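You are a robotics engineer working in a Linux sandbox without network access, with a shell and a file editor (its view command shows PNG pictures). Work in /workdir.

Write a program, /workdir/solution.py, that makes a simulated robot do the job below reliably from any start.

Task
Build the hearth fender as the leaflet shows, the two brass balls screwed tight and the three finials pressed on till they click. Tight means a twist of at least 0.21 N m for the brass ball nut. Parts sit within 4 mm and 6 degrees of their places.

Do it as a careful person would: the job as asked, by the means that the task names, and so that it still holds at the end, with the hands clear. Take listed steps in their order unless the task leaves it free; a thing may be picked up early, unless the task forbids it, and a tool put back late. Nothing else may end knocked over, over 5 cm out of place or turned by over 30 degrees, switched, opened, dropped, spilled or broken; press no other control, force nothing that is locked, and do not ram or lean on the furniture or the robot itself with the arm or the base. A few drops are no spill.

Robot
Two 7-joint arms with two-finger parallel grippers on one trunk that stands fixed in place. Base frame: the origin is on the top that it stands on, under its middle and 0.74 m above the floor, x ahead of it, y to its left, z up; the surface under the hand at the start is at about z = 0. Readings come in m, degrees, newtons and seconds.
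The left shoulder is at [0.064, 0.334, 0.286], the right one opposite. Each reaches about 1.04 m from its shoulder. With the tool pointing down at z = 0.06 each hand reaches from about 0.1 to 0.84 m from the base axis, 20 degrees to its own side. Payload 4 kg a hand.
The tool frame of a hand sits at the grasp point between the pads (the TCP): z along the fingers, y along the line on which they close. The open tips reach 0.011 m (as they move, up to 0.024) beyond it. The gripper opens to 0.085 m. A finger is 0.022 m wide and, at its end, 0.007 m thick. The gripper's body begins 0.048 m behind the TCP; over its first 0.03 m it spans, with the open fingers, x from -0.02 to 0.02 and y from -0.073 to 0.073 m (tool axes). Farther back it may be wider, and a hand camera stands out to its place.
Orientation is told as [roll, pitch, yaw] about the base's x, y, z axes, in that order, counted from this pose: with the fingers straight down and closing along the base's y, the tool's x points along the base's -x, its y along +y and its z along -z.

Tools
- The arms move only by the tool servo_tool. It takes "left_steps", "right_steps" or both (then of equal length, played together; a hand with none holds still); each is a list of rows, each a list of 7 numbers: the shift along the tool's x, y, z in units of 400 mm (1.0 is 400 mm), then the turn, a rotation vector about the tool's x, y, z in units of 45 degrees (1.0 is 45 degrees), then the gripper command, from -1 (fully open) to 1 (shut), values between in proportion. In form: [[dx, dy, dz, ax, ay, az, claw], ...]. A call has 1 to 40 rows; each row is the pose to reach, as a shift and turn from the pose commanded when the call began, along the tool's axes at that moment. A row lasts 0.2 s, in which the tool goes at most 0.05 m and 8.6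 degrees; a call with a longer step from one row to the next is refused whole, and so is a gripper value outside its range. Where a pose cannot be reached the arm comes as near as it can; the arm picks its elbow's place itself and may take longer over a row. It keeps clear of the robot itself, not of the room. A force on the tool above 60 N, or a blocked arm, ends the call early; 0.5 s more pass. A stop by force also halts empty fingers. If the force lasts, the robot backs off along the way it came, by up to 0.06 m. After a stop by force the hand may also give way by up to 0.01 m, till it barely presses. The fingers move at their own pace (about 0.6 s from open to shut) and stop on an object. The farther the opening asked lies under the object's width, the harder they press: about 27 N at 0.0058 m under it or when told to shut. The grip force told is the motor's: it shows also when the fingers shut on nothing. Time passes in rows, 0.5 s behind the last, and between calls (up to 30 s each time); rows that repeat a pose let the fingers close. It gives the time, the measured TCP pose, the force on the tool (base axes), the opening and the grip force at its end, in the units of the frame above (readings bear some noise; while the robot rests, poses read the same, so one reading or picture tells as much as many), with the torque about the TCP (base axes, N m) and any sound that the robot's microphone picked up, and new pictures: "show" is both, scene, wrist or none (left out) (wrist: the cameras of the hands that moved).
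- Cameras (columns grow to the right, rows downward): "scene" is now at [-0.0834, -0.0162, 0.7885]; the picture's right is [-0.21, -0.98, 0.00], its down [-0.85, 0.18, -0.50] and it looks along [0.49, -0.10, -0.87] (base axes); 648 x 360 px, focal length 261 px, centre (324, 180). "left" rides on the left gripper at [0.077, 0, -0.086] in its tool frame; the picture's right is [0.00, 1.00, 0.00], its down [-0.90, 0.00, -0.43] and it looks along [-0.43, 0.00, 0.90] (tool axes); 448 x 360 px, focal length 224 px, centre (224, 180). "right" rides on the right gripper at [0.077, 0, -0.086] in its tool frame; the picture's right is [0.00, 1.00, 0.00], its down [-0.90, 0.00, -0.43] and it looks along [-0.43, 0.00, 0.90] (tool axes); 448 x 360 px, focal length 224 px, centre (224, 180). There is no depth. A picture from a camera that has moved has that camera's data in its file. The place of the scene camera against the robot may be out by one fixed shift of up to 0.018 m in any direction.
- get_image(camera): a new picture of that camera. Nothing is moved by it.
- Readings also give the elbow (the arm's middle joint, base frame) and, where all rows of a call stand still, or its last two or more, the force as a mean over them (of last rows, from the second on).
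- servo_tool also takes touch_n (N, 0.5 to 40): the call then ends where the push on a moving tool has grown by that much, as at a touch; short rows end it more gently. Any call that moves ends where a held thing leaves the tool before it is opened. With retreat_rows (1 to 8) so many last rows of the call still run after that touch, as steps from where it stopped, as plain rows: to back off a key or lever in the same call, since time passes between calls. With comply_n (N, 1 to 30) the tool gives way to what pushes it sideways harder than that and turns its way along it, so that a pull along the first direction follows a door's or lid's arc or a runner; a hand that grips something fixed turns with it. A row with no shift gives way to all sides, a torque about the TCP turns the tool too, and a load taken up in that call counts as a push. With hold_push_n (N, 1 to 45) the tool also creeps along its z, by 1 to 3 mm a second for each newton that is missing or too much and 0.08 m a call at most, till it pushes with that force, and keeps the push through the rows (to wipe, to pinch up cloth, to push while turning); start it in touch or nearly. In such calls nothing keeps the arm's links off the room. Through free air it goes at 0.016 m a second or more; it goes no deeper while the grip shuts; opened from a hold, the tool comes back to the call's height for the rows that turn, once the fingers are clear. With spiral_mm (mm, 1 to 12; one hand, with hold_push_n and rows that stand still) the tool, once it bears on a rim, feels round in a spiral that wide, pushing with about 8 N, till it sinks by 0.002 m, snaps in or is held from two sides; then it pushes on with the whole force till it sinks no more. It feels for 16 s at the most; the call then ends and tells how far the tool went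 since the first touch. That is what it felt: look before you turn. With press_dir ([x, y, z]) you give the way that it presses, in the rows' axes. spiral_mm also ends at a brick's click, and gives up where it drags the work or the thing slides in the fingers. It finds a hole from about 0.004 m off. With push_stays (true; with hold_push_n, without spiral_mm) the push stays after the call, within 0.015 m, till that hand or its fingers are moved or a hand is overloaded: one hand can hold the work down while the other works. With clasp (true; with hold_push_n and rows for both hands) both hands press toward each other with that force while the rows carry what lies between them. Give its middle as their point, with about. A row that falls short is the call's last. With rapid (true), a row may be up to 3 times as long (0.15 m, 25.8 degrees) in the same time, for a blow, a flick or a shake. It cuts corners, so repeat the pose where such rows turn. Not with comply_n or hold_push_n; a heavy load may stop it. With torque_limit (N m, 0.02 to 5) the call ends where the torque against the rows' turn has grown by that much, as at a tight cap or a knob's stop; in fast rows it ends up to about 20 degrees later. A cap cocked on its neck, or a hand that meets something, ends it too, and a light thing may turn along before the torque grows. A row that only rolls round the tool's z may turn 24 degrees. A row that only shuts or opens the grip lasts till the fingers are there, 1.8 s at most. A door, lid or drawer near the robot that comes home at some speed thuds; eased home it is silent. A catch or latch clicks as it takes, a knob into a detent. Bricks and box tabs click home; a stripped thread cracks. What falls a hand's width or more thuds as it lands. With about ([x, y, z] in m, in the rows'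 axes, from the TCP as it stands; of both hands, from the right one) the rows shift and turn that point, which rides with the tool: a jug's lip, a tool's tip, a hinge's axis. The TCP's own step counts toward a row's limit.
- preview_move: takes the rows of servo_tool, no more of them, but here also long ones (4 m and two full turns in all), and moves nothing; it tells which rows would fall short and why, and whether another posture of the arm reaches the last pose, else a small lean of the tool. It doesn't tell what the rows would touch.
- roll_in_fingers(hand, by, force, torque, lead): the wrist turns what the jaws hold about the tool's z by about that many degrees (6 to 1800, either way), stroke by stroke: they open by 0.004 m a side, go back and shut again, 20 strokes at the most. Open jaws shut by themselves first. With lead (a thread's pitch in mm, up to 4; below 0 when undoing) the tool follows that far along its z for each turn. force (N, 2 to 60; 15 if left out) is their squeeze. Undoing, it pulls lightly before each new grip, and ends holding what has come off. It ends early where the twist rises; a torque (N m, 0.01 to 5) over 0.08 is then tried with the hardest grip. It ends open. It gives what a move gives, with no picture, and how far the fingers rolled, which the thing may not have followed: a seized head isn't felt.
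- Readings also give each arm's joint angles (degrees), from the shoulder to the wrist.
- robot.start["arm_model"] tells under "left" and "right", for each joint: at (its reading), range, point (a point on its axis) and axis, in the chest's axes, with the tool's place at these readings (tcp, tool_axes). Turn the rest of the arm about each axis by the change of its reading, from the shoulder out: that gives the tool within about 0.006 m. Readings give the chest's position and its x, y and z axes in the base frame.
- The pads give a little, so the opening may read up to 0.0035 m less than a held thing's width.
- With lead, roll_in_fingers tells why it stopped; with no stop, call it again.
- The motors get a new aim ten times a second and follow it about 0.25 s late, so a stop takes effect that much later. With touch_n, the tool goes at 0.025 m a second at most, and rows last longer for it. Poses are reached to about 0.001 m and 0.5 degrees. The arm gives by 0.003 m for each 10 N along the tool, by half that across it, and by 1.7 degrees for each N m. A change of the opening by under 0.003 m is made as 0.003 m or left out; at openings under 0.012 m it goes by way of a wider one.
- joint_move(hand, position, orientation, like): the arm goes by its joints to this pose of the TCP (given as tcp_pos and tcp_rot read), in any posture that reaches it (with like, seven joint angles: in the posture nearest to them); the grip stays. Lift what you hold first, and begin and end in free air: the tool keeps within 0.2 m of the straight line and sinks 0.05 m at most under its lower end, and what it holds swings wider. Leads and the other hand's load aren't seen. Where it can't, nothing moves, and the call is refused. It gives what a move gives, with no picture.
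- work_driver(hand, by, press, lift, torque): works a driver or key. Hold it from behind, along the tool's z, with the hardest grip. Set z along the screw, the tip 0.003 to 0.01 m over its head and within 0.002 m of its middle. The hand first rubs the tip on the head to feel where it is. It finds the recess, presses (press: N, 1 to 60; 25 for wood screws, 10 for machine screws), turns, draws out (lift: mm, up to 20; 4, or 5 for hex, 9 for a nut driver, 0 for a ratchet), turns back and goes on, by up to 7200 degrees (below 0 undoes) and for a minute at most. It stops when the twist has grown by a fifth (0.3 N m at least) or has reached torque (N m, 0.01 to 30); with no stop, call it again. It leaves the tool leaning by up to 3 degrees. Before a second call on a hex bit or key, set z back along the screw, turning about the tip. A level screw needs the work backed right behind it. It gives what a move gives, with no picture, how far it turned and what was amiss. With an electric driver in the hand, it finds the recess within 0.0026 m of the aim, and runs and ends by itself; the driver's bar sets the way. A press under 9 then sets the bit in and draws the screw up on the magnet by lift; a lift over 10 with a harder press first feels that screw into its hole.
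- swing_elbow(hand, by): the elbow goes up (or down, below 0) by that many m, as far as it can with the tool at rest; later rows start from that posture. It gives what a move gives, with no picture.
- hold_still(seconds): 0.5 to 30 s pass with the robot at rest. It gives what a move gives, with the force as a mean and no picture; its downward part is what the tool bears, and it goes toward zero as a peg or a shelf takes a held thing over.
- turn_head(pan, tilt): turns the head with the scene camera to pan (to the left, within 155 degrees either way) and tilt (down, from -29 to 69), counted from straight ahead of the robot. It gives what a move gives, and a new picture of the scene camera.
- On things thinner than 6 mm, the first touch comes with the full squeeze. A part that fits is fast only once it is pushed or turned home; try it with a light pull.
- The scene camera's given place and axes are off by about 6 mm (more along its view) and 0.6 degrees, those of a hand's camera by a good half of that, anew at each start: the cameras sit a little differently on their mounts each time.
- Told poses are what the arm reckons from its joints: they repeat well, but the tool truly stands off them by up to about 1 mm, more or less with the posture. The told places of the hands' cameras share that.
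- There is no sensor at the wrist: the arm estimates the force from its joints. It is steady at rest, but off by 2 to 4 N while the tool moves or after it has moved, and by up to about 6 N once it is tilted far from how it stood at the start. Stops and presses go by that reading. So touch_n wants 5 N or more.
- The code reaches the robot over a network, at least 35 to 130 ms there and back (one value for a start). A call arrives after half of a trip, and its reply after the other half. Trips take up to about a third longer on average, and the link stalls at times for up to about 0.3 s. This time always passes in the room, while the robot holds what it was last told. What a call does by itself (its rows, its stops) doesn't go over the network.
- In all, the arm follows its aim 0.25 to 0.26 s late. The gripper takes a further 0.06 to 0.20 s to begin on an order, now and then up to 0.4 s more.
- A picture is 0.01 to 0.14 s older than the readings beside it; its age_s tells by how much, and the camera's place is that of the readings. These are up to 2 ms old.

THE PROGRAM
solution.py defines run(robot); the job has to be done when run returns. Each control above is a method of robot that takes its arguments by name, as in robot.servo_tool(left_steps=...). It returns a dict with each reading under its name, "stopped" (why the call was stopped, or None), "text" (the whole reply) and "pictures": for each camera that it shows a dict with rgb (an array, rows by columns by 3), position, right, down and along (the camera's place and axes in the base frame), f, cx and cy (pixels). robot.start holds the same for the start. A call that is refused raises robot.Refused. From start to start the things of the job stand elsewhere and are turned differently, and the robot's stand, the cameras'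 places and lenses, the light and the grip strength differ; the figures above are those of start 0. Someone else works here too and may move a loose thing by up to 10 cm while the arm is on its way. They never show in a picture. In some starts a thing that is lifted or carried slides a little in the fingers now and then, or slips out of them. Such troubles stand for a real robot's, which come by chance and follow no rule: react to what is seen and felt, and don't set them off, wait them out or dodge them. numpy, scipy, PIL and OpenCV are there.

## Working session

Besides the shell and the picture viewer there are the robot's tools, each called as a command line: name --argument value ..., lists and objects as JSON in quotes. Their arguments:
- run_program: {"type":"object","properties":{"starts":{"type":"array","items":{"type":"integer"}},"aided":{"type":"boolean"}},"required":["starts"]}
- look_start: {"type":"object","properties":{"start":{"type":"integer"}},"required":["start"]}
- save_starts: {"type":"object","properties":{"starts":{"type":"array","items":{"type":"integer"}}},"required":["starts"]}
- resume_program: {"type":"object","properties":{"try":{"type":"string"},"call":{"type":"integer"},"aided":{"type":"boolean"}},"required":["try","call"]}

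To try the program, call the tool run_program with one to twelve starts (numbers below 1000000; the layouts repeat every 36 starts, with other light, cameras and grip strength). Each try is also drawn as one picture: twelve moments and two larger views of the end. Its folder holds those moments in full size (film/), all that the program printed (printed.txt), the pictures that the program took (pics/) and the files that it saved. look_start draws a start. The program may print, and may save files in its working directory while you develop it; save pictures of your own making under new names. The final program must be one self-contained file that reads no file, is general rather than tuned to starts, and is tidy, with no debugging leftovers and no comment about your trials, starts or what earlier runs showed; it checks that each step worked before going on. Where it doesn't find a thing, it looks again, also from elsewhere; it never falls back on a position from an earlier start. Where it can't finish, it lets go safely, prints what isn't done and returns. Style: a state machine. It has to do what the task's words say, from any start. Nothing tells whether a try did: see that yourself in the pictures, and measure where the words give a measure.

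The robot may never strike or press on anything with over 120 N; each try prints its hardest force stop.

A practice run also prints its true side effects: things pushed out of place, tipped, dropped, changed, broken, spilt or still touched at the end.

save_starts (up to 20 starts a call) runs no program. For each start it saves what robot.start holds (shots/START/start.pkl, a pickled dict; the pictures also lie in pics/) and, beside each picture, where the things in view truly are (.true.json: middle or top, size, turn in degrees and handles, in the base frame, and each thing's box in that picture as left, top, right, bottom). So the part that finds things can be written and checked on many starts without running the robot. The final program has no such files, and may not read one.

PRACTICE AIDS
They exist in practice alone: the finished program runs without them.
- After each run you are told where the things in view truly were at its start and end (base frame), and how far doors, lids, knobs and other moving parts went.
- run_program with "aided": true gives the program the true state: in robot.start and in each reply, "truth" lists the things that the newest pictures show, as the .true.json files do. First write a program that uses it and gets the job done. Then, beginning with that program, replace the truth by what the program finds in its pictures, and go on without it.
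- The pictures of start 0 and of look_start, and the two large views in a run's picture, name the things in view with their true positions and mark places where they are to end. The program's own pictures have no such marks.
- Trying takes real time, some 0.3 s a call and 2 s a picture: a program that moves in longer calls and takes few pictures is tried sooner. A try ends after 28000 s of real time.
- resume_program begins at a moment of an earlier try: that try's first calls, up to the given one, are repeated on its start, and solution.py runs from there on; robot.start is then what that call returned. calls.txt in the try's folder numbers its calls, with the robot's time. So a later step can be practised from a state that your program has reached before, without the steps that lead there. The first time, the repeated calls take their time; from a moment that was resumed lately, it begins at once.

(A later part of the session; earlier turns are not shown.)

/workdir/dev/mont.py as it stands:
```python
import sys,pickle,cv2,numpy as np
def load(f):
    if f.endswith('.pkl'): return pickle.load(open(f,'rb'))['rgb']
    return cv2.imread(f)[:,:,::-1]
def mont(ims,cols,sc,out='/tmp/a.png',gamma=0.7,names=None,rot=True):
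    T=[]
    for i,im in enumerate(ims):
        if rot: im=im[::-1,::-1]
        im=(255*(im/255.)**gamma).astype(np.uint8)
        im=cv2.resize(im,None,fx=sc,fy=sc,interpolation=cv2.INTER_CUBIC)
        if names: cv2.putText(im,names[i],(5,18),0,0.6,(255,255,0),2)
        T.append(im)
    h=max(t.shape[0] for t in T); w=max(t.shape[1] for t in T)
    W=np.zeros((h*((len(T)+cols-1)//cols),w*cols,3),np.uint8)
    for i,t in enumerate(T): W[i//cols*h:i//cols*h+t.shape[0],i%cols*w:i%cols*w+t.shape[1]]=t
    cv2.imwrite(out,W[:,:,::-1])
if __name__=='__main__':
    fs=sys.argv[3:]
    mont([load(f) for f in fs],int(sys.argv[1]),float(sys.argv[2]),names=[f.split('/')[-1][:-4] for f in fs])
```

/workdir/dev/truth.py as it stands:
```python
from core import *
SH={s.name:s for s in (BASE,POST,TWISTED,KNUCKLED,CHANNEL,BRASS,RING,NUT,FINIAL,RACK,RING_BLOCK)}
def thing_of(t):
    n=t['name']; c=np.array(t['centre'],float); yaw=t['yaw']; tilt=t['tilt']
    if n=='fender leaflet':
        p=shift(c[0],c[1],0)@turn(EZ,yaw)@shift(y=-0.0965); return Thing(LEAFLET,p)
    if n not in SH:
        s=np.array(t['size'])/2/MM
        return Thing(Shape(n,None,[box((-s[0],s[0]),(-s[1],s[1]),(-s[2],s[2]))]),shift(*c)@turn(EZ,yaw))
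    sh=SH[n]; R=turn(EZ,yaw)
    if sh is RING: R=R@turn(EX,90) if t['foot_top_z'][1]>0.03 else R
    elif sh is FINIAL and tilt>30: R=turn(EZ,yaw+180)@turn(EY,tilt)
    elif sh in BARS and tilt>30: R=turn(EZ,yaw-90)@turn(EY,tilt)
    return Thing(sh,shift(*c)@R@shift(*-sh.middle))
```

```bash
cd /workdir && cat src/f_plans.py
```

```text
# ----------------------------------------------------------------------------- plans

APPROACH, TIP_ROOM = 0.07, 1.5 * MM
FROM_ABOVE = pose(TOOL_DOWN)
BALANCE = 92 * MM       # a bar's centre of mass, over its foot


@functools.cache
def twins(shape):
    """The turns that leave a part looking the same."""
    if shape in RAILS:
        turns = [np.eye(4), turn(EZ, 180)]
        return np.array(turns + [t @ shift(z=RAIL_THICKNESS) @ turn(EX, 180) for t in turns if shape is BRASS])
    turns = [turn(EZ, a) for a in range(0, 360, 90 if shape in BARS else 15)]
    return np.array(turns + [t @ turn(EX, 180) for t in turns if shape is RING])


def levelled(shape, at):
    """The pose of a lying part, rolled about its axis till its y axis is level."""
    if shape in RAILS or abs(at[2, 2]) > 0.97:
        return at
    return aimed(at[:3, 2], -EZ, at[:3, 3])


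class Hold:
    """A way to hold a part: the point between the pads with the tool's axes, and how deep it lies in the fingers."""

    def __init__(self, frame, width, depth, cost, lever=0.0):
        self.frame, self.width, self.depth, self.cost, self.lever = frame, width * MM, depth * MM, cost, lever
        self.tool = frame @ shift(z=self.depth - tip_reach(self.width))

    def clears(self, shape):
        """Whether only the pads touch the part."""
        hand = Obstacles([Thing(hand_shape(round(self.width / MM) + 3), self.tool)])
        return hand.clearance(shape.spheres[None, :, :3], shape.spheres[:, 3])[0] > 0


@functools.cache
def holds(shape):
    def leaning(x, z, *leans):
        return [(shift(x * MM, 0, z * MM) @ turn(EY, lean) @ FROM_ABOVE, abs(lean))
                for lean in sorted({*leans, *(-np.array(leans))})]

    some = 0, 15, 25, 35, 45, 55, 65
    if shape in BARS:
        spots = [(160, 19, 0), (166, 12, 0.2), (140, 14, 0.3), (90 if shape is POST else 115, 11, 0.5), (42, 11, 2)]
        ways = [Hold(frame, 12, depth, cost, abs(z * MM - BALANCE))
                for z, depth, cost in spots for frame, _ in leaning(0, z, *some, 75, 90, 110)]
    elif shape in RAILS:
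        ways = [Hold(frame, 26 if shape is CHANNEL else 24, 6, abs(x) / 30 + lean / 20)
                for x in (0, 15, -15, 30, -30) for frame, lean in leaning(x, 7, *some[:4])]
    elif shape is RING:
        ways = [Hold(turn(EX, 90) @ shift(z=RING_RADIUS) @ FROM_ABOVE, 12, depth, cost)
                for depth, cost in ((24, 0), (14, 0.4))]
        ways += [Hold(frame, 47, 8, 1) for frame, _ in leaning(0, 0, *some, 75, 90)]
    else:
        height, width = (BALL_MIDDLE, 31) if shape is NUT else (BUD_BELLY, 24)
        ways = [Hold(frame, width, 10, 0) for frame, _ in leaning(0, height / MM, *some, 75, 90, 115, 135)]
    return [hold for hold in ways if hold.clears(shape)]


def awkwardness(tools):
    """The cost of leaning a tool, and of tilting the line on which its fingers close."""
    lean, tilt = angle(tools[..., :3, 2], -EZ), np.abs(tools[..., 2, 1])
    return np.where((lean < 93) & (tilt < 0.75), (lean / 48) ** 2 + 5 * tilt, np.inf)


def off_the_bench(tool, width):
    """The tool, raised where its finger tips would meet the bench."""
    side = width / 2 + 14 * MM
    corners = list(itertools.product((-11 * MM, 11 * MM), (-side, side), [tip_reach(width)]))
    return shift(z=max(0.0, TIP_ROOM - carry(tool, corners)[:, 2].min())) @ tool


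class Reach:
    """The straight stretches of an arm from free air to a part and back, with the fingers' opening."""

    def __init__(self, arm, poses, postures, opening, cost):
        self.arm, self.poses, self.postures, self.opening, self.cost = arm, poses, postures, opening, cost


class Station:
    """A pose of a part, from which it is lifted by rise or to which it is lowered."""

    def __init__(self, planner, shape, at, rise, taking):
        self.planner, self.shape, self.pose, self.rise, self.taking = planner, shape, at, rise, taking
        self.reaches = {}

    def grips(self):
        """The ways to take the part here, the easiest first: (cost, hold, tool in the part's frame)."""
        found, lying = [], np.hypot(*self.pose[:2, 2])
        for hold in (h for h in holds(self.shape) if h.lever * lying < 0.052):
            tools = self.pose @ twins(self.shape) @ hold.tool
            for tool, cost in zip(tools, awkwardness(tools)):
                if cost < 4:
                    raised = off_the_bench(tool, hold.width)
                    bite = hold.depth + (raised[2, 3] - tool[2, 3]) * tool[2, 2]
                    if bite > 2.5 * MM and raised[2, 3] - tool[2, 3] < 8 * MM:
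                        cost += hold.cost + 40 * hold.lever * lying + max(0, 1 - bite / (5 * MM))
                        found.append((cost, hold, inverse(self.pose) @ raised))
        return sorted(found, key=lambda grip: grip[0])

    def reach(self, arm, tool, width):
        key = arm.side, np.round(tool[:3] * 2000).astype(int).tobytes()
        if key not in self.reaches:
            self.reaches[key] = self.solve(arm, tool, width)
        return self.reaches[key]

    def solve(self, arm, tool, width):
        poses = [tool @ shift(z=-APPROACH), tool, shift(z=self.rise) @ tool][::1 if self.taking else -1]
        if not all(arm.chain.spans(p) for p in poses) or self.planner.shuns(arm, tool):
            return None
        room, need = self.planner.rooms[arm], self.planner.margin
        upward = [shift(z=z) @ tool for z in (0, 0.012, 0.028, *np.arange(0.05, self.rise, 0.03))]
        backward = [tool @ shift(z=-back) for back in (0, 0.012, 0.028, 0.048, APPROACH)]
        shut = room.around(hand_shape(round(width / MM)).spheres, upward).min()
        openings = []
        for k, play in enumerate(((24, 14, 8) if self.taking else (16, 8)) if shut > need else ()):
            free = min(shut, room.around(hand_shape(round(width / MM) + play).spheres, backward).min())
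            if free > need:
                openings.append((0.3 * k + max(0, 1 - free / (8 * MM)), width + play * MM))
        if not openings:
            return None
        way = poses[:1] + [p for a, b in zip(poses, poses[1:]) for p in line(a, b, 0.08)]
        postures, strain = arm.postures_along(way, room)
        if not len(postures):
            return None
        cost, opening = min(openings)
        return Reach(arm, poses, postures, opening, cost + strain)

    def leaving(self, arm, grip, width, limit=np.inf):
        """The best reach that leaves the part here, held with this tool pose in its frame: (cost, reach, twin)."""
        tools, best = self.pose @ twins(self.shape) @ grip, None
        costs = awkwardness(tools)
        for k in np.argsort(costs):
            if not costs[k] < limit:
                break
            reach = self.reach(arm, tools[k], width)
            if reach and costs[k] + reach.cost < limit:
                best = costs[k] + reach.cost, reach, twins(self.shape)[k]
                limit = best[0] - 0.1
        return best


class Move:
    """A part's way from where it lies to a goal, which is a slot of the fender or a place to regrip it."""

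    def __init__(self, part, hold, grip, pick, goal, cost):
        self.part, self.hold, self.grip, self.pick, self.goal, self.cost = part, hold, grip, pick, goal, cost
        self.arm, self.slot, self.tries = pick.arm, None, 0


class Planner:
    """Plans the moves of one part, with a margin around the hand. It avoids the reaches that have failed."""

    def __init__(self, scene, arms, part, failed, margin=3 * MM):
        self.scene, self.arms, self.part, self.failed, self.margin = scene, arms, part, failed, margin
        self.others = scene.without(part)
        part.pose = levelled(part.shape, part.pose)
        self.rooms = {arm: Room(arm, self.others, scene) for arm in arms}

    def shuns(self, arm, tool):
        return any(other is arm and np.less(apart(tool, at), (0.01, 8)).all() for other, at in self.failed)

    def station(self, at, taking):
        """A pose on the bench or in the bar block."""
        upright = self.part.shape in BARS and at[2, 2] > 0.9
        return Station(self, self.part.shape, levelled(self.part.shape, at), 0.07 if upright else 0.055, taking)

    def start(self):
        return self.station(self.part.pose, True)

    def seat(self, slot):
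        return Station(self, slot.shape, self.scene.seat(slot), slot.rise, False)

    @staticmethod
    def suits(slot, hold):
        """Nuts are turned about the tool's axis; rings go between the bars only when held by their faces."""
        if slot.shape is NUT:
            return hold.frame[2, 2] < -0.999
        return slot.shape is not RING or hold.width < 0.02

    def transfer(self, start, end, slot=None, limit=9.0):
        """The best move between two stations."""
        grips = [(cost + awkwardness(end.pose @ twins(end.shape) @ grip).min(), cost, hold, grip)
                 for cost, hold, grip in start.grips if slot is None or self.suits(slot, hold)]
        best = None
        for least, cost, hold, grip in sorted(grips, key=lambda g: g[0]):
            if least + 0.8 > limit:
                break
            for arm in self.arms:
                pick = start.reach(arm, start.pose @ grip, hold.width)
                put = pick and end.leaving(arm, grip, hold.width, limit - cost - pick.cost)
                if put:
                    limit = cost + pick.cost + put[0]
                    best = Move(self.part, hold, grip, pick, end.pose, limit)
                    best.slot = slot
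        return best

    def can_take(self):
        return any(self.start.reach(arm, self.start.pose @ grip, hold.width)
                   for _, hold, grip in self.start.grips for arm in self.arms)

    def free_spots(self):
        """Roomy places on the bench that lie well for both arms, or for one of them."""
        grid = np.stack(np.meshgrid(np.arange(0.1, 0.8, 0.025), np.arange(-0.7, 0.7, 0.025), 0.0), -1).reshape(-1, 3)
        grid = grid[self.scene.bench.contains(grid, 0.08)]
        stalks = grid[:, None] + np.outer((0.015, 0.06, 0.12), EZ)
        free = np.minimum(Obstacles(self.others + [Thing(MAST, np.eye(4))]).clearance(stalks, np.zeros(3), 0.1),
                          self.scene.clutter.clearance(stalks, np.zeros(3), 0.1))
        stretch = [np.abs(np.linalg.norm((grid - arm.chain.shoulder)[:, :2], axis=1) - 0.47) for arm in self.arms]
        costs, spots = [np.where(free > 0.04, s - 2 * free, np.inf) for s in (np.max(stretch, 0), *stretch)], []
        for cost in costs * 4:
            if np.isfinite(cost.min()):
                spots.append(grid[cost.argmin()])
                for other in costs:
                    other[np.linalg.norm(grid - spots[-1], axis=1) < 0.07] = np.inf
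        return spots

    def resting_places(self, any_way=False):
        """Groups of poses in which the part can be set down."""
        shape = self.part.shape
        if shape in BARS:
            holes = [Thing(shape, rack.pose @ shift(x * MM, 0, RACK_FLOOR))
                     for rack in self.scene.of(RACK) for x in RACK_PLACES]
            yield [hole.pose for hole in holes if not blockers(hole, 0.07, self.scene.loose(), self.part)]
        steady = [rest for rest in rests(shape) if (shape not in BARS or rest[2, 2] < 0.5)]
        room = self.rooms[self.arms[0]]
        for spot in self.free_spots():
            poses = [shift(*spot) @ turn(EZ, yaw) @ rest for rest in steady[:2 if shape is FINIAL or any_way else 1]
                     for yaw in range(0, 360, 30 if abs(rest[2, 2]) < 0.9 or shape in RAILS else 360)]
            lifted = [shift(z=0.02) @ at for at in poses]
            yield [at for at, free in zip(poses, room.around(shape.spheres, lifted))
                   if free > 0.015 and self.scene.bench.contains(carry(at, shape.vertices), 0.04).all()]

    def direct(self, slot):
        return self.transfer(self.start, self.seat(slot), slot)

    def by_regrip(self, slot):
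        """The first of two moves, between which the part is set down. Without a slot, a move out of the way."""
        seat, best, limit = slot and self.seat(slot), None, 16.0
        for places in self.resting_places() if self.can_take() else ():
            for at in (p for p in places if not np.less(apart(p, self.part.pose), (0.03, 20)).all()):
                second = seat and self.transfer(self.station(at, True), seat, slot, min(7.0, limit - 2))
                rest = second.cost if second else 0
                first = (second or not slot) and self.transfer(self.start, self.station(at, False), None, limit - rest)
                if first:
                    best, limit = first, first.cost + rest
            if best:
                break
        return best


def blockers(thing, rise, loose, itself):
    """The loose parts that a thing would meet on its way straight up."""
    way = np.array([shift(z=z) @ thing.pose for z in np.arange(0.01, rise, 0.008)])
    spheres = thing.shape.spheres
    return [other for other in loose if other is not itself
            and Obstacles([other]).clearance(carry(way, spheres[:, :3]), spheres[:, 3]).min() < -3 * MM]


def viewpoints(arm, room, target, distance, taken, steep, across=None):
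    """Postures from which the hand's camera sees a point, the best first; they differ from the camera poses taken.

    With steep, the distance is the camera's height, and it looks straight down or else aslant along across.
    """
    options = []
    for azimuth, dip in itertools.product(range(0, 360, 30), (90, 72, 55, 108, 125) if steep else (80, 60, 45, 110)):
        cos, sin = np.cos(np.radians(dip)), np.sin(np.radians(dip))
        view, down = cos * heading(azimuth) - sin * EZ, sin * heading(azimuth) + cos * EZ
        camera = aimed(view, np.cross(down, view), target - view * distance / (sin if steep else 1)) @ turn(EX, -14)
        tool = camera @ inverse(CAMERA_MOUNT)
        if not arm.chain.spans(tool) or room.around(arm.moving_spheres(), [tool])[0] < 0.025:
            continue
        postures, cost = arm.postures_along([tool], room)
        if len(postures):
            cost += 0.4 * np.abs(postures[0] - arm.q).max()
            if steep:
                cost += abs(90 - dip) / 15 if across is None else 12 * max(0, 0.48 - abs(view @ across))
            else:
                cost += abs(dip - 65) / 40 + 4 * room.screens(camera[:3, 3], target - 0.03 * view)
            for other in taken:
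                cost += 3 * max(0, 1 - angle(view, target - other[:3, 3]) / 45)
                cost += 2 * max(0, 1 - apart(camera, other)[1] / 100)
            options.append((cost, len(options), postures[0]))
    return [(cost, q) for cost, _, q in sorted(options)]
```

```bash
cd /workdir && cat src/b1_shapes.py | sed -n 1,218p
```

```text
# ----------------------------------------------------------------------------- shapes

class Solid:
    """A convex solid along its z axis. A station is (z, half width[, half depth]) in mm."""

    def __init__(self, stations, at=np.eye(4), round_=False):
        rows = np.array([(s[0], s[1], s[-1]) for s in stations], float) * MM
        phases = np.arange(20) * np.pi / 10
        rim = (np.column_stack([np.cos(phases), np.sin(phases)]) if round_
               else np.array([(1, 1), (-1, 1), (-1, -1), (1, -1)]))
        self.faces = [carry(at, np.column_stack([rim * row[1:], np.full(len(rim), row[0])]))
                      for row in rows]
        self.vertices = np.vstack(self.faces)
        self.frame = at @ shift(z=(rows[0, 0] + rows[-1, 0]) / 2)
        self.half = np.array([rows[:, 1].max(), rows[:, 2].max(), abs(rows[-1, 0] - rows[0, 0]) / 2])
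        self.round, self.rows = round_, rows - (rows[[0, -1], 0].mean(), 0, 0)
        last = len(self.vertices) - 4
        self.creases = [] if round_ else [pair for k in range(4) for pair in (
            (k, (k + 1) % 4), (last + k, last + (k + 1) % 4), (last - 4 + k, last + k))]

    def distance(self, points):
        """About how far the points lie outside, below zero inside."""
        x, y, z = carry(inverse(self.frame), points).T
        wide, deep = (np.interp(z, self.rows[:, 0], self.rows[:, k]) for k in (1, 2))
        aside = np.hypot(x, y) - wide if self.round else np.maximum(np.abs(x) - wide, np.abs(y) - deep)
        return np.maximum(aside, np.abs(z) - self.half[2])

    def spheres(self):
        """Rows of (x, y, z, radius) that fill the solid, with its corners."""
        radius = self.half.min()
        spans = [np.linspace(radius - h, h - radius, int(np.ceil((h - radius) / max(radius, 5 * MM))) + 1)
                 for h in self.half]
        centres = np.array(list(itertools.product(*spans)))
        if self.round:
            centres = centres[np.hypot(centres[:, 0], centres[:, 1]) <= self.half[0] - radius + MM]
        corners = self.vertices[::5] if self.round else self.vertices
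        return np.vstack([np.column_stack([carry(self.frame, centres), np.full(len(centres), radius)]),
                          np.column_stack([corners, np.zeros(len(corners))])])


def box(x, y, z):
    """A box between these (low, high) bounds in mm."""
    half = (x[1] - x[0]) / 2, (y[1] - y[0]) / 2
    return Solid([(z[0], *half), (z[1], *half)], shift(np.mean(x) * MM, np.mean(y) * MM))


def lathe(stations, at=np.eye(4)):
    return Solid(stations, at, round_=True)


def strut(start, end, half, depth=None):
    """A rod between two points in mm: round, or a box that is depth deep to each side along x."""
    start, end = np.array(start, float), np.array(end, float)
    way = end - start
    at = aimed(way, EX if abs(unit(way)[0]) < 0.9 else EY, start * MM)
    size = (half,) if depth is None else (depth, half)
    return Solid([(0, *size), (np.linalg.norm(way), *size)], at, round_=depth is None)


class Shape:
    """Solids of one colour, with holes that go through and pits that do not."""

    def __init__(self, name, tone, solids, holes=(), pits=()):
        self.name, self.tone = name, tone
        self.solids, self.holes, self.pits = list(solids), list(holes), list(pits)
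        self.vertices = np.vstack([s.vertices for s in self.solids])
        self.middle = (self.vertices.min(0) + self.vertices.max(0)) / 2
        self.spheres = np.vstack([s.spheres() for s in self.solids])

    def distance(self, points):
        outside = np.min([s.distance(points) for s in self.solids], 0)
        for hole in self.holes:
            outside = np.maximum(outside, -hole.distance(points * (1, 1, 0) + hole.frame[2, 3] * EZ).clip(None, 3 * MM))
        return outside


PLACES = (-120, -60, 0, 60, 120)        # mm along the base, where the bars stand
RACK_PLACES = (-96, -48, 0, 48, 96)
BASE_TOP, SOCKET_FLOOR, RACK_TOP, RACK_FLOOR = 46 * MM, 16 * MM, 40 * MM, 8 * MM
COLLAR, SHOULDER, BAR_LENGTH = 118 * MM, 174 * MM, 197 * MM      # above a bar's foot
RAIL_THICKNESS, RING_RADIUS, BALL_MIDDLE, BUD_BELLY = 8 * MM, 23.3 * MM, 20 * MM, 18 * MM


def squares(places, low, high, half):
    return [box((x - half, x + half), (-half, half), (low, high)) for x in places]


def make_base():
    solids = [box((-145, 145), (-16, 16), (12, 46))]
    for x in (-90, 90):
        solids.append(box((x - 10, x + 10), (-59, 59), (0, 10)))
        solids += [strut((x - 10, y, 10), (x + 10, y, 10), 10) for y in (-59, 59)]
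    return Shape("fender base", "iron", solids, pits=squares(PLACES, 16, 44.2, 6.5))


SHANK = Solid([(0, 5), (1, 6), (173, 6)])
PIN = lathe([(173, 4), (191.5, 4), (197, 2)])
BASE = make_base()
POST = Shape("collared post", "iron", [SHANK, Solid([(106, 11), (118, 11)]),
                                       lathe([(173, 4), (194.5, 4), (196, 2.8)])])
TWISTED = Shape("twisted bar", "iron", [SHANK, lathe([(42, 7.3), (104, 7.3)]), PIN])
KNUCKLED = Shape("knuckled bar", "iron", [
    SHANK, PIN, lathe([(64, 9), (71, 14.7), (79, 14.7), (86, 9)]),
    lathe([(57, 7), (59, 10.3), (62, 10.3)]), lathe([(88, 10.3), (91, 10.3), (93, 7)])])
CHANNEL = Shape("channel rail", "iron",
                [box((-140, 140), (-13, 13), (0, 8)), box((-140, 140), (9, 13), (8, 12)),
                 box((-140, 140), (-13, -9), (8, 12))], holes=squares(PLACES, 0, 8, 7.2))
BRASS = Shape("brass rail", "brass", [box((-140, 140), (-12, 12), (0, 8))],
              holes=[lathe([(0, 4.6), (8, 4.6)], shift(x * MM)) for x in PLACES])
RING = Shape("forged ring", "iron", [lathe([(-6, 23.3), (6, 23.3)])],
             holes=[lathe([(-6, 19.3), (6, 19.3)])])
NUT = Shape("brass ball nut", "brass", [
    lathe([(0, 8.5), (7, 8.5)]),
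    lathe([(6, 8.5), (12, 13.3), (17, 15.3), (23, 15.3), (29, 12.5), (33, 8), (35, 3)])])
FINIAL = Shape("bud finial", "iron", [
    lathe([(0, 9), (7, 9)]), lathe([(6, 8.8), (12, 11.4), (17, 12), (24, 10.6)]),
    lathe([(24, 10.6), (32, 7.3), (42, 1.8)])])
RACK = Shape("bar block", "wood", [box((-120, 120), (-40, 40), (0, 40))])
RING_BLOCK = Shape("ring block", "wood", [box((-112, 112), (-25, 25), (0, 16))])
LEAFLET = Shape("leaflet", "iron", [strut((0, 1, 1), (0, 152, 264), 1, 210), box((-210, 210), (0, 193), (0, 1))])
BARS, RAILS, ROUND = (POST, TWISTED, KNUCKLED), (CHANNEL, BRASS), (RING, NUT, FINIAL)
FIXTURES = {BASE: 1, LEAFLET: 2, RACK: 1, RING_BLOCK: 1}
PARTS = {CHANNEL: 1, BRASS: 1, KNUCKLED: 1, POST: 2, TWISTED: 2, NUT: 2, RING: 4, FINIAL: 3}

FULL_GAP = 0.0853
MAST = Shape("mast", None, [lathe([(0, 48), (50, 48)]), box((-90, 60), (-30, 30), (50, 115)),
                            strut((-15, 0, 110), (-160, 0, 700), 19)])
HEAD = Shape("head", None, [box((-250, -50), (-100, 100), (700, 860))])


def tip_reach(gap):
    """How far the finger tips reach beyond the TCP."""
    return (np.sqrt(57.15 ** 2 - (gap / MM / 2 - 5.9) ** 2) - 32.95) * MM


@functools.cache
def hand_shape(gap_mm):
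    """The gripper with its camera and the wrist, in the tool frame."""
    half, tip = gap_mm / 2, tip_reach(gap_mm * MM) / MM
    solids = [box((-20, 20), (-18, 18), (-62, -48)), box((-20, 20), (-41, 41), (-100, -62)),
              lathe([(-275, 40), (-100, 39)]), box((-56, -30), (-20, 20), (-122, -82)),
              box((60, 101), (-22, 22), (-115, -82)), box((35, 92), (-48, 48), (-182, -128))]
    for side in (1, -1):
        knuckle = (0, side * (half + 26), tip - 46)
        crank = (0, side * 62, -88 + 0.28 * (85 - gap_mm))
        solids += [box((-11, 11), sorted((side * half, side * (half + 7))), (tip - 38, tip)),
                   box((-8, 8), sorted((side * (half + 7), side * (half + 12))), (tip - 38, tip - 8)),
                   strut((0, side * (half + 3), tip - 44), (0, side * (half + 31), tip - 46), 7, 13.5),
                   strut((0, side * 12.7, -77), (0, side * (half + 7), tip - 42), 6, 19.5),
                   strut(knuckle, crank, 7, 13.5)]
    return Shape("hand", None, solids)


class Thing:
    """A shape at a pose."""

    def __init__(self, shape, at):
        self.shape, self.pose, self.score = shape, at, 1.0

    @property
    def middle(self):
        return carry(self.pose, self.shape.middle)

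    @property
    def top(self):
        return carry(self.pose, self.shape.vertices)[:, 2].max()


class Obstacles:
    """The solids of some things as boxes and cylinders, for distances and lines of sight."""

    def __init__(self, things):
        placed = [(t.pose @ s.frame, s) for t in things for s in t.shape.solids]
        frames = np.array([f for f, _ in placed]).reshape(-1, 4, 4)
        self.rotation, self.centre = frames[:, :3, :3], frames[:, :3, 3]
        self.half = np.array([s.half for _, s in placed]).reshape(-1, 3)
        self.round = np.array([s.round for _, s in placed], bool)

    def distance(self, points, which):
        """Signed distance of each stack of points from the solid with the same index in which."""
        local = np.abs((points - self.centre[which, None]) @ self.rotation[which])
        round_ = self.round[which]
        local[round_, :, 0] = np.hypot(local[round_, :, 0], local[round_, :, 1])
        excess = local - self.half[which, None]
        excess[round_, :, 1] = -1
        return np.sqrt((np.maximum(excess, 0) ** 2).sum(-1)) + np.minimum(excess.max(-1), 0)

    def clearance(self, centres, radii, most=0.04):
        """For each stack of spheres the free room around it, up to most."""
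        free = np.full(len(centres), most)
        if not len(self.half):
            return free
        low, high = centres.min(1), centres.max(1)
        span = np.einsum("kij,kj->ki", np.abs(self.rotation), self.half) + most + radii.max()
        near = ((self.centre + span > low[:, None]) & (self.centre - span < high[:, None])).all(-1)
        stack, which = np.nonzero(near)
        for k in range(0, len(stack), 400):
            part = slice(k, k + 400)
            np.minimum.at(free, stack[part], (self.distance(centres[stack[part]], which[part]) - radii).min(1))
        return free

    def hides(self, eye, points, grow=0.0):
        """For each solid, which points lie behind it, seen from the eye."""
        hidden = np.zeros((len(self.half), len(points)), bool)
        if not hidden.size:
            return hidden
        view, to_solids = unit(unit(points - eye).mean(0)), self.centre - eye
        size = np.linalg.norm(self.half + grow, axis=1) / np.linalg.norm(to_solids, axis=1)
        near = (size > 1) | (angle(to_solids, view) - np.degrees(np.arcsin(size.clip(0, 1)))
                             < angle(points - eye, view).max())
        half = (self.half * np.where(self.round[:, None], (0.87, 0.87, 1), 1) + grow)[near, None]
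        origin = -to_solids[near, None] @ self.rotation[near]
        rays = (points - eye) @ self.rotation[near] + 1e-12
        first, second = (-half - origin) / rays, (half - origin) / rays
        enter, leave = np.minimum(first, second).max(-1), np.maximum(first, second).min(-1)
        short = 1 - (grow + 1.5 * MM) / np.linalg.norm(points - eye, axis=1)
        hidden[near] = (enter < leave) & (enter > 0) & (enter < short)
        return hidden
```

```bash
cd /workdir && cat dev/slides.py dev/cases.py && python3 dev/slides.py 015 2.5; cat /tmp/w/slide.py; cat /tmp/w/l3.py
```

```text
import sys,glob,re,numpy as np
for d in sorted(glob.glob('/workdir/runs/%s*'%sys.argv[1])):
    seq=[]
    def flush():
        if len(seq)>1:
            e=np.array([s[2] for s in seq]); t=np.array([s[3]-s[4] for s in seq])
            if np.abs(e-e[0]).max()>float(sys.argv[2]) or np.abs(t).max()>3.5:
                print(d[-6:],seq[0][1][:9],' | '.join('%s %.0f,%.0f,%.0f t%+.0f'%(s[0][-6:],*s[2],s[3]-s[4]) for s in seq))
        seq.clear()
    for l in open(d+'/log.txt'):
        m=re.match(r'  TRUE (before \w+|\w+) (.*) in tool (\[.*\]) tilt (\S+) believed (\S+)',l)
        if m:
            if m[1]=='before lift': flush()
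            b=float(m[5]); t=float(m[4])
            if 'ring' in m[2]: t=b=0
            if 'brass rail' in m[2] and b>90: b=180-b
            seq.append((m[1],m[2],eval(m[3]),t,b))
    flush()
import os; os.environ['OPENBLAS_NUM_THREADS']='1'
import sys; sys.path[:0]=['/workdir/dev']
from recs import *
cv2.setNumThreads(1)
def read(run):
    f=open(rundir(run)+'/cases.pkl','rb')
    while True:
        try: yield pickle.load(f)
        except Exception: return
def cases(run,kinds):
    R=Run(run+'/' if False else run); R.bench; last=None
    for k,(e,c) in R.snap()['cams'].items(): R.cams[k].error=e; R.cams[k].bench_colour=lambda c=c:c
    for c in read(run):
        if c['kind']=='before lift': last=c
        if c['kind'] not in kinds: continue
        c['pick']=last; c['R']=R; c['run']=run
        c['T']=[Thing(SH[n],p) for n,p in c['things']]
        yield c
def true_load(c):
    sh=SH[c['load'][0]]; h=Thing(sh,c['tool']@c['load'][1]); x=[x for x in c['truth'] or () if sh.name in x['name']]
    if not x: return None
    x=min(x,key=lambda x:np.linalg.norm(h.middle-x['centre']))
    return x if np.linalg.norm(h.middle-x['centre'])<0.06 else None
start0 bud finia e lift 1,2,1 t+0 | lifted 1,2,1 t+0 | side 1,-1,1 t+1 | elease 1,-0,1 t+0
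start1 collared  e lift -1,-1,0 t+1 | lifted -1,-1,1 t+0 | side -1,-0,3 t+0 | over -1,-2,3 t+0 | over -1,-1,2 t+0 | elease -0,-1,3 t+1
start1 collared  e lift -2,-1,0 t+1 | lifted -2,-0,1 t+1 | side -2,-0,3 t+0 | over -2,-2,4 t+0 | over -2,-2,2 t+0 | elease -2,-2,3 t+1
start1 knuckled  e lift 1,-0,2 t+0 | lifted 0,-0,1 t+0 | side 2,0,5 t+4 | over 1,1,1 t+0 | over 1,0,1 t+0 | elease 2,0,1 t+0
start1 channel r e lift -1,0,0 t+0 | lifted -1,-0,1 t+0 | side -2,0,1 t+0 | over -1,-2,-0 t+0 | elease -2,-3,0 t+0
start1 brass bal e lift -2,0,-3 t-19 | lifted -2,-0,-2 t-19 | side -2,0,-2 t+19 | over -2,1,-2 t+19 |  screw -2,1,-3 t+16 | elease 1,0,-1 t-1
tart10 brass bal e lift -2,0,-0 t+0 | lifted -2,0,0 t+0 | side -2,1,0 t+0 | over -2,-1,0 t+1 |  screw -2,-2,-0 t+0 | elease 1,-2,-1 t-1
tart11 brass bal e lift -0,-1,-0 t+0 | lifted -0,-0,-0 t+0 | side -0,0,-0 t+0 | over -0,0,0 t+0 |  screw -0,-0,-0 t+1 | elease -1,-0,2 t-1
tart12 collared  e lift -0,-0,0 t+1 | lifted 1,-0,17 t+0 | side 1,0,17 t+0 | over 1,1,0 t+1 | over 1,1,1 t+1 | elease 1,0,0 t+0
start3 brass rai e lift -2,0,1 t-3 | lifted -2,0,2 t-3 | side -2,0,1 t+3 | over -1,-1,1 t+2 | elease -2,-1,1 t+0 | side 1,1,-0 t+0 | side 1,1,0 t+0 |  screw 0,0,-0 t+0
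start7 brass rai e lift 1,0,0 t-4 | lifted 2,0,0 t-4 | side 2,0,0 t+3 | over 2,1,-0 t+3 | elease 1,1,0 t+3
start7 brass bal e lift -4,-1,-0 t-27 | lifted -4,-0,0 t-27 | side -4,-0,-0 t+27 | over -0,2,-0 t+26 |  screw -0,1,-0 t+27 | elease 3,2,-2 t+0
from core import *
OPT=dict(neutral=0.12,side=0.3,c0=2.0,cd=0.15,ca=0.25,off=1.0)
def edge_maps(picture, tone):
    """For 16 ways across an edge, how much each pixel looks like the rim of a thing of this tone."""
    rows, columns = picture.clear.shape
    uv, maps = np.stack(np.meshgrid(np.arange(columns), np.arange(rows)), -1), []
    for way in range(16):
        normal = heading(22.5 * way)[:2]
        before, after = (lookup(picture.colour, uv + k * normal) for k in (-0.75, 0.75))
        light = (before + after)[..., 0] / 2 + 12
        strength = np.linalg.norm((after - before) * (1, 2, 4), axis=-1) / light
        inner, outer = (lookup(picture.tones[tone], uv + k * normal) for k in (-2, 2))
        worth = np.float32((0.4 + 0.6 * inner * (1 - outer)) * strength**2 / (strength**2 + 0.15**2))
        worth = np.max([worth]+[0.85*lookup(worth, uv + k * OPT['off']* normal) for k in (-1,1)], 0)
        maps.append(np.where(picture.clear > 0.5, worth - OPT['neutral'], 0))
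    return np.array(maps)

def slid(load, tool, pad, downs, picture, maps, others):
    shape = load.shape
    held = Thing(shape, tool @ load.pose)
    clear = picture.clear
    picture.clear = np.ones_like(clear)
    outline = Outline(held, picture, Obstacles([]), 300)
    picture.clear = clear
    points = carry(load.pose, outline.points)
    ways = np.round(np.degrees(np.arctan2(outline.normals[:, 1], outline.normals[:, 0])) / 22.5).astype(int) % 16
    weights = (OPT['side'] + np.abs(outline.normals[:, 1])) * np.where(outline.outer, 1, 0.5)
    lever = carry(load.pose, shape.middle) - pad
    torques = [np.cross(lever, d)[1] for d in downs]
    pivots = [0.0]
    if shape not in ROUND:
        for sign in (1, -1):
            if max(sign * t for t in torques) > -2 * MM:
                pivots += list(sign * np.append(np.arange(0.7, 10, 0.7), np.arange(10, 46, 1.5)))
    count = 1 + int(angle(*downs) / 22)
    shifts = [np.zeros(3)] + [d * MM * unit((downs[0] + k * (downs[1] - downs[0])) * (1, 0, 1))
                              for k in (np.linspace(0, 1, count) if count>1 else [0.5]) for d in np.arange(1, 31 if shape in BARS else 16, 1.0)]
    shifts = np.array(shifts); best = []
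    for pivot in pivots:
        turned = shift(*pad) @ turn(EY, pivot) @ shift(*-pad)
        uv = np.round(picture.project(carry(tool, carry(turned, points) + shifts[:, None]))).astype(int)
        u, v = uv[..., 0].clip(0, maps.shape[2] - 1), uv[..., 1].clip(0, maps.shape[1] - 1)
        size = np.linalg.norm(shifts, axis=1) / MM
        score = maps[ways, v, u] @ weights - OPT['c0'] * ((size > 0) | (pivot != 0)) - OPT['cd'] * size - OPT['ca'] * abs(pivot)
        k = score.argmax(); best.append((score[k], pivot, shifts[k], shift(*shifts[k]) @ turned))
        if pivot==0: null=score[0]
    b=max(best, key=lambda b: b[0])
    return b[3] @ load.pose, b[0]-null
import sys,time; sys.path[:0]=['/workdir/dev','/tmp/w']
from cases import *
import slide; from slide import *
for a in sys.argv[2:]: k,v=a.split('='); OPT[k]=float(v)
rng=np.random.default_rng(0); res={}
def picture(c):
    p=Picture.__new__(Picture); vars(p).update({k:(np.float32(v) if isinstance(v,np.ndarray) and v.dtype==np.float16 else {a:np.float32(b) for a,b in v.items()} if k=='tones' else v) for k,v in c['pic'].items()}); return p
for c in pickle.load(open('/tmp/w/loads.pkl','rb')):
    sh=SH[c['shape']]; p=picture(c); tool=c['tool']; maps=edge_maps(p,sh.tone)
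    downs=[-c['pick'][2,:3],-tool[2,:3]]; pad=np.array([0,0,tip_reach(c['gap'])-0.01])
    true=shift(*c['e']*(1,0,1))@c['load']; others=[]
    work=np.array([[0,0,0.]]) if sh not in RAILS else np.array([[-.12,0,0],[.12,0,0]])
    def err(P):
        d=carry(tool@P,work)-carry(tool@true,work); return 1000*np.linalg.norm(d[:,:2],axis=1).max(),1000*np.abs(d[:,2]).max()
    real=np.linalg.norm(c['e'][[0,2]])>0.0028 or c['dt']>2.5
    P,m=slid(Thing(sh,c['load']),tool,pad,downs,p,maps,others)
    if real: print('real',c['run'],c['n'],sh.name,(c['e']*1000).round(1),round(c['dt']),'est',((carry(P,sh.middle)-carry(c['load'],sh.middle))*1000).round(1),round(apart(P,c['load'])[1]),'margin %.1f'%m); continue
    lean='level' if angle(tool[:3,2],-EZ)>50 else 'down'
    res.setdefault((sh.name,lean,'null'),[]).append(err(P)+(m,c['run'],c['n']))
    for trial in range(3):
        d=rng.uniform(3,20 if sh in BARS else 8)*MM*unit(downs[rng.integers(2)]*(1,0,1))
        lever=carry(true,sh.middle)-pad; tq=max((np.cross(lever,x)[1] for x in downs),key=abs)
        th=0 if sh in ROUND or abs(tq)<0.005 else np.sign(tq)*rng.uniform(0,15)
        start=inverse(shift(*d)@shift(*pad)@turn(EY,th)@shift(*-pad))@true
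        P,m=slid(Thing(sh,start),tool,pad,downs,p,maps,others)
        res.setdefault((sh.name,lean,'slid'),[]).append(err(P)+(m,c['run'],c['n']))
for k,v in sorted(res.items()):
    a=np.array([x[:3] for x in v]); bad=[(x[3][9:],x[4],round(x[0]),round(x[1]),round(x[2])) for x in v if x[0]>3.5 or x[1]>4]
    print(*k,len(v),'med %.1f %.1f margin %.0f'%tuple(np.median(a,0)),'bad',len(bad),bad[:5] if sys.argv[1]=='v' else '')
```

```bash
cd /workdir; cat src/c1_pictures.py; cat dev/recs.py
```

```text
# ----------------------------------------------------------------------------- pictures

def lookup(image, uv, outside=0.0):
    """Values of an image at (column, row) places of any shape."""
    flat = np.nan_to_num(uv.reshape(-1, 2)).astype(np.float32)
    padded = np.resize(flat, (-(-max(len(flat), 1) // 512), 512, 2))
    values = cv2.remap(image, padded, None, cv2.INTER_LINEAR, borderValue=(outside,) * 4)
    return values.reshape(-1, *image.shape[2:])[:len(flat)].reshape(uv.shape[:-1] + image.shape[2:])


def ramp(values, low, high):
    return np.clip((values - low) / (high - low), 0, 1)


def painted(like, polygon):
    mask = np.zeros_like(like)
    return mask if polygon is None else cv2.fillConvexPoly(mask, np.int32(np.round(polygon * 8)), 1, shift=3)


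def grown(mask, pixels):
    kernel = cv2.getStructuringElement(cv2.MORPH_ELLIPSE, (2 * abs(pixels) + 1,) * 2)
    return (cv2.dilate if pixels > 0 else cv2.erode)(mask, kernel)


class Camera:
    """What is learnt about one camera: how it sits off its told place, and the bench's colour in it."""

    def __init__(self):
        self.error = np.eye(4)
        self.samples = []

    def learn(self, picture):
        patch = np.stack(np.meshgrid(np.arange(0.08, 0.42, 0.008), np.arange(-0.3, 0.4, 0.008), 0), -1)
        uv = picture.project(patch.reshape(-1, 3))
        colours = lookup(cv2.blur(np.float32(picture.rgb), (3, 3)), uv[picture.shows(uv)])
        self.samples.append(np.log(colours + 1.0))

    def bench_colour(self):
        logs = np.vstack(self.samples)
        warmth = logs[:, 0] - logs[:, 2]
        counts, edges = np.histogram(warmth, np.arange(-0.4, 1.2, 0.01))
        usual = edges[ndimage.gaussian_filter1d(counts.astype(float), 3).argmax()]
        near = logs[np.abs(warmth - usual) < 0.1]
        return np.exp(np.median(near - near.mean(1, keepdims=True), 0)).astype(np.float32)


class Picture:
    """A picture with its camera's pose, and the robot's own parts masked out."""

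    def __init__(self, data, camera, robot_parts, bench=None):
        self.camera, self.rgb, self.focal = camera, np.array(data["rgb"], np.uint8), data["f"]
        self.centre = np.array([data["cx"], data["cy"]]) - 0.5
        axes = np.column_stack([data["right"], data["down"], data["along"]])
        self.told = pose(Rotation.from_matrix(axes).as_matrix(), data["position"])
        self.develop()
        self.clear = self.over_bench = np.ones(self.rgb.shape[:2], np.float32)
        self.clear = 1 - self.silhouette(robot_parts, 3)
        if bench is not None:
            self.over_bench = self.silhouette([bench.top])
        self.clear[[0, 1, -2, -1]] = self.clear[:, [0, 1, -2, -1]] = 0

    def develop(self):
        """Take up the camera's newest calibration."""
        self.pose = self.told @ self.camera.error
        self.eye = self.pose[:3, 3]

    def local(self, points):
        return (points - self.eye) @ self.pose[:3, :3]

    def project(self, points):
        local = self.local(points)
        return np.where(local[..., 2:] > 0.01, self.centre + self.focal * local[..., :2]
                        / np.maximum(local[..., 2:], 0.01), -1e3)

    def rays(self, uv):
        return np.concatenate([(uv - self.centre) / self.focal, np.ones_like(uv[..., :1])], -1) @ self.pose[:3, :3].T

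    def shows(self, uv):
        return lookup(self.clear, uv) > 0.99

    def polygon(self, points):
        """The convex outline of some points, cut off at the lens."""
        local = self.local(points)
        ahead, behind = local[local[:, 2] > 0.012], local[local[:, 2] <= 0.012]
        share = (ahead[:, None, 2:] - 0.012) / (ahead[:, None, 2:] - behind[:, 2:])
        local = np.vstack([ahead, (ahead[:, None] + share * (behind - ahead[:, None])).reshape(-1, 3)])
        return cv2.convexHull(np.float32(self.centre + self.focal * local[:, :2] / local[:, 2:])) if len(local) else None

    def silhouette(self, things, grow=0):
        """The pixels that the things cover, grown or shrunk by some pixels."""
        mask = np.zeros(self.clear.shape, np.uint8)
        for thing in things:
            own = np.zeros_like(mask)
            for solid in thing.shape.solids:
                own |= painted(own, self.polygon(carry(thing.pose, solid.vertices)))
            for hole in thing.shape.holes:
                near, far = (self.polygon(carry(thing.pose, rim)) for rim in hole.faces)
                own &= 1 - painted(own, near) * painted(own, far)
            mask |= own
        return np.float32(grown(mask, grow))

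    def colour(self):
        """Brightness, and the excess of red and of green over the bench's hue."""
        red, green, blue = (cv2.GaussianBlur(np.float32(self.rgb), (0, 0), 0.6)
                            / self.camera.bench_colour()).transpose(2, 0, 1)
        return np.dstack([(red + green + blue) / 3, red - blue, green - (red + blue) / 2])

    def usual(self, image, weight):
        """For each pixel the median of a three-channel image over a hand's width or two around it."""
        small, share = (cv2.resize(layer, None, fx=1 / 8, fy=1 / 8, interpolation=cv2.INTER_AREA)
                        for layer in (image * weight[..., None], np.dstack([weight] * 3)))
        filled = cv2.GaussianBlur(small, (0, 0), 3) / (cv2.GaussianBlur(share, (0, 0), 3) + 1e-6)
        small = np.where(share > 0.5, small / (share + 1e-6), filled) * (1, 200, 200) + (0, 128, 128)
        small = cv2.medianBlur(small.clip(1, 255).astype(np.uint8), 2 * int(0.013 * self.focal / self.eye[2]) + 3)
        return cv2.resize(np.float32((small + (0.5, -127.5, -127.5)) / (1, 200, 200)), weight.shape[::-1])

    def tones(self):
        """For each pixel, how much it looks like iron (or anything grey), brass, pale wood or the bare bench."""
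        light = self.colour[..., 0]
        warm, yellow = (self.colour[..., k] / (light + 5) for k in (1, 2))
        plain = ramp(warm, -0.2, -0.1) * ramp(-yellow, -0.12, -0.07) * self.clear * self.over_bench
        usual = self.usual(np.dstack([light, warm, yellow]), plain)
        pale, warm, yellow = np.log((light + 5) / (usual[..., 0] + 5)), warm - usual[..., 1], yellow - usual[..., 2]
        glare = ramp(cv2.blur(np.float32(self.rgb[..., 0]), (3, 3)), 235, 250)
        gold = ramp(yellow, 0.08, 0.13)
        iron = ramp(-warm - 0.12 * pale.clip(-1, 0) - 0.1 * glare, 0.11, 0.22) * ramp(-yellow, -0.06, -0.02)
        # A slim thing before pale wood takes on the wood's hue, but stays dark.
        reach = int(0.012 * self.focal / self.eye[2])
        ground = grown(grown(pale, reach), -reach)
        iron = np.maximum(iron, ramp(ground - pale, 0.4, 0.65) * ramp(ground, 0.1, 0.25) * (1 - gold))
        brass = np.maximum(gold, glare * ramp(pale, 0.25, 0.4) * ramp(np.float32(self.rgb[..., 1]), 235, 250))
        wood = ramp(warm.clip(0, None) / 0.25 + pale.clip(0, None) / 0.45, 0.55, 0.9) * (1 - iron) * (1 - gold)
        wood = np.maximum(wood, glare * ramp(pale, 0.15, 0.3))
        tones = {"iron": np.minimum(iron, 1 - glare / 2), "brass": brass, "wood": wood, "bench": (1 - iron) * (1 - brass) * (1 - wood)}
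        return {name: np.float32(image) for name, image in tones.items()}
import sys; sys.path[:0]=['/workdir/dev']
import pickle,glob,gzip
from core import *
def rundir(run): return sorted(glob.glob('/workdir/runs/%s*'%run))[0]
def calls(run):
    f=open(rundir(run)+'/rec.pkl','rb'); yield (0,'start',{},pickle.load(f)); n=0
    while True:
        try: c,k,r=pickle.load(f)
        except Exception: return
        n+=1; yield n,c,k,r
def tool_of(r,side):
    return pose(Rotation.from_euler("xyz",r[side+"_tcp_rot"],degrees=True).as_matrix()@TOOL_DOWN,r[side+"_tcp_pos"])
from mont import mont
from truth import thing_of,SH
SH['leaflet']=LEAFLET
class L0:
    def __init__(s,r): s.reply=r
class Run:
    """Recorded pictures of a run, rebuilt with the present code."""
    def __init__(s,run,upto=10**9):
        s.dir=rundir(run); s.raw={}; s.heads=[]; s.cams={k:Camera() for k in('left','right','scene')}; s.truth={}; s.replies={}; s.first=None
        for n,c,k,r in calls(run):
            if n>upto: break
            if isinstance(r,str): continue
            if n==0: s.link=L0(r); s.arms={k:Arm(s.link,k) for k in('left','right')}; s.arms['left'].other,s.arms['right'].other=s.arms['right'],s.arms['left']; last=r; s.first=r.get('truth')
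            if 'left_tcp_pos' in r: last={a:b for a,b in r.items() if a!='pictures'}
            if c=='turn_head': s.heads.append((last,r['pictures']['scene']))
            if c=='get_image': s.raw[n]=(k['camera'],last,r['pictures'][k['camera']]); s.truth[n]=r.get('truth')
        s.snaps=sorted(glob.glob(s.dir+'/snap*'))
    def head_pics(s):
        P=[]
        for reply,data in s.heads[:2]:
            s.link.reply=reply; p=Picture(data,s.cams['scene'],[Thing(MAST,np.eye(4))]+[x for a in s.arms.values() for x in a.body(a.q)]); p.camera.learn(p); P.append(p)
        return P
    def bench(s): return Bench(s.head_pics())
    def snap(s,k=0): return pickle.load(gzip.open(s.snaps[k]))
    def calibrated(s):
        for k,(e,c) in s.snap()['cams'].items(): s.cams[k].error=e
        return s
    def pic(s,n,learn=False):
        side,reply,data=s.raw[n]; s.link.reply=reply; a=s.arms[side]
        p=Picture(data,s.cams[side],a.in_own_picture()+a.other.body(a.other.q)+[Thing(MAST,np.eye(4))],s.bench); p.n=n; p.side=side
        if learn: p.camera.learn(p)
        return p
    def survey_pics(s):
        n0=s.snap()['n'] if s.snaps else 10**9
        P=[s.pic(n) for n in s.raw if n<=n0]
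        for p in P:
            if p.eye[2]>0.42: p.camera.learn(p)
        return P
    def true_things(s,upto=None):
        n0=upto or (s.snap()['n'] if s.snaps else 10**9); out={}
        for tr in [s.first]+[s.truth[n] for n in s.raw if n<=n0]:
            for t in tr or (): out[t['name'],tuple(np.round(t['centre'],2))]=t
        return list(out.values())
def overlay(p,things,sc=2,box=None,others=None,gamma=0.7):
    im=np.uint8(255*(p.rgb/255)**gamma); im=cv2.resize(im,None,fx=sc,fy=sc,interpolation=cv2.INTER_CUBIC)
    for t in things:
        o=Outline(t,p,Obstacles([x for x in (others or things) if x is not t]))
        for (u,v),k in zip((p.project(carry(t.pose,o.points))+0.5)*sc-0.5,o.outer):
            cv2.circle(im,(int(u*4),int(v*4)),2,(255,0,0) if k else (0,255,0),-1,shift=2)
    if box is not None:
        c=(p.project(np.array(box[0]))+.5)*sc; im=cv2.getRectSubPix(im,(box[1],box[2]),(float(round(c[0])),float(round(c[1]))))
    return im
def tone_image(p):
    t=p.tones; return np.uint8((np.dstack([t['wood']+t['brass'],t['brass']+0.35*t['bench'],t['iron']]).clip(0,1)*255)*(0.3+0.7*p.clear*(0.5+0.5*p.over_bench))[...,None])
```

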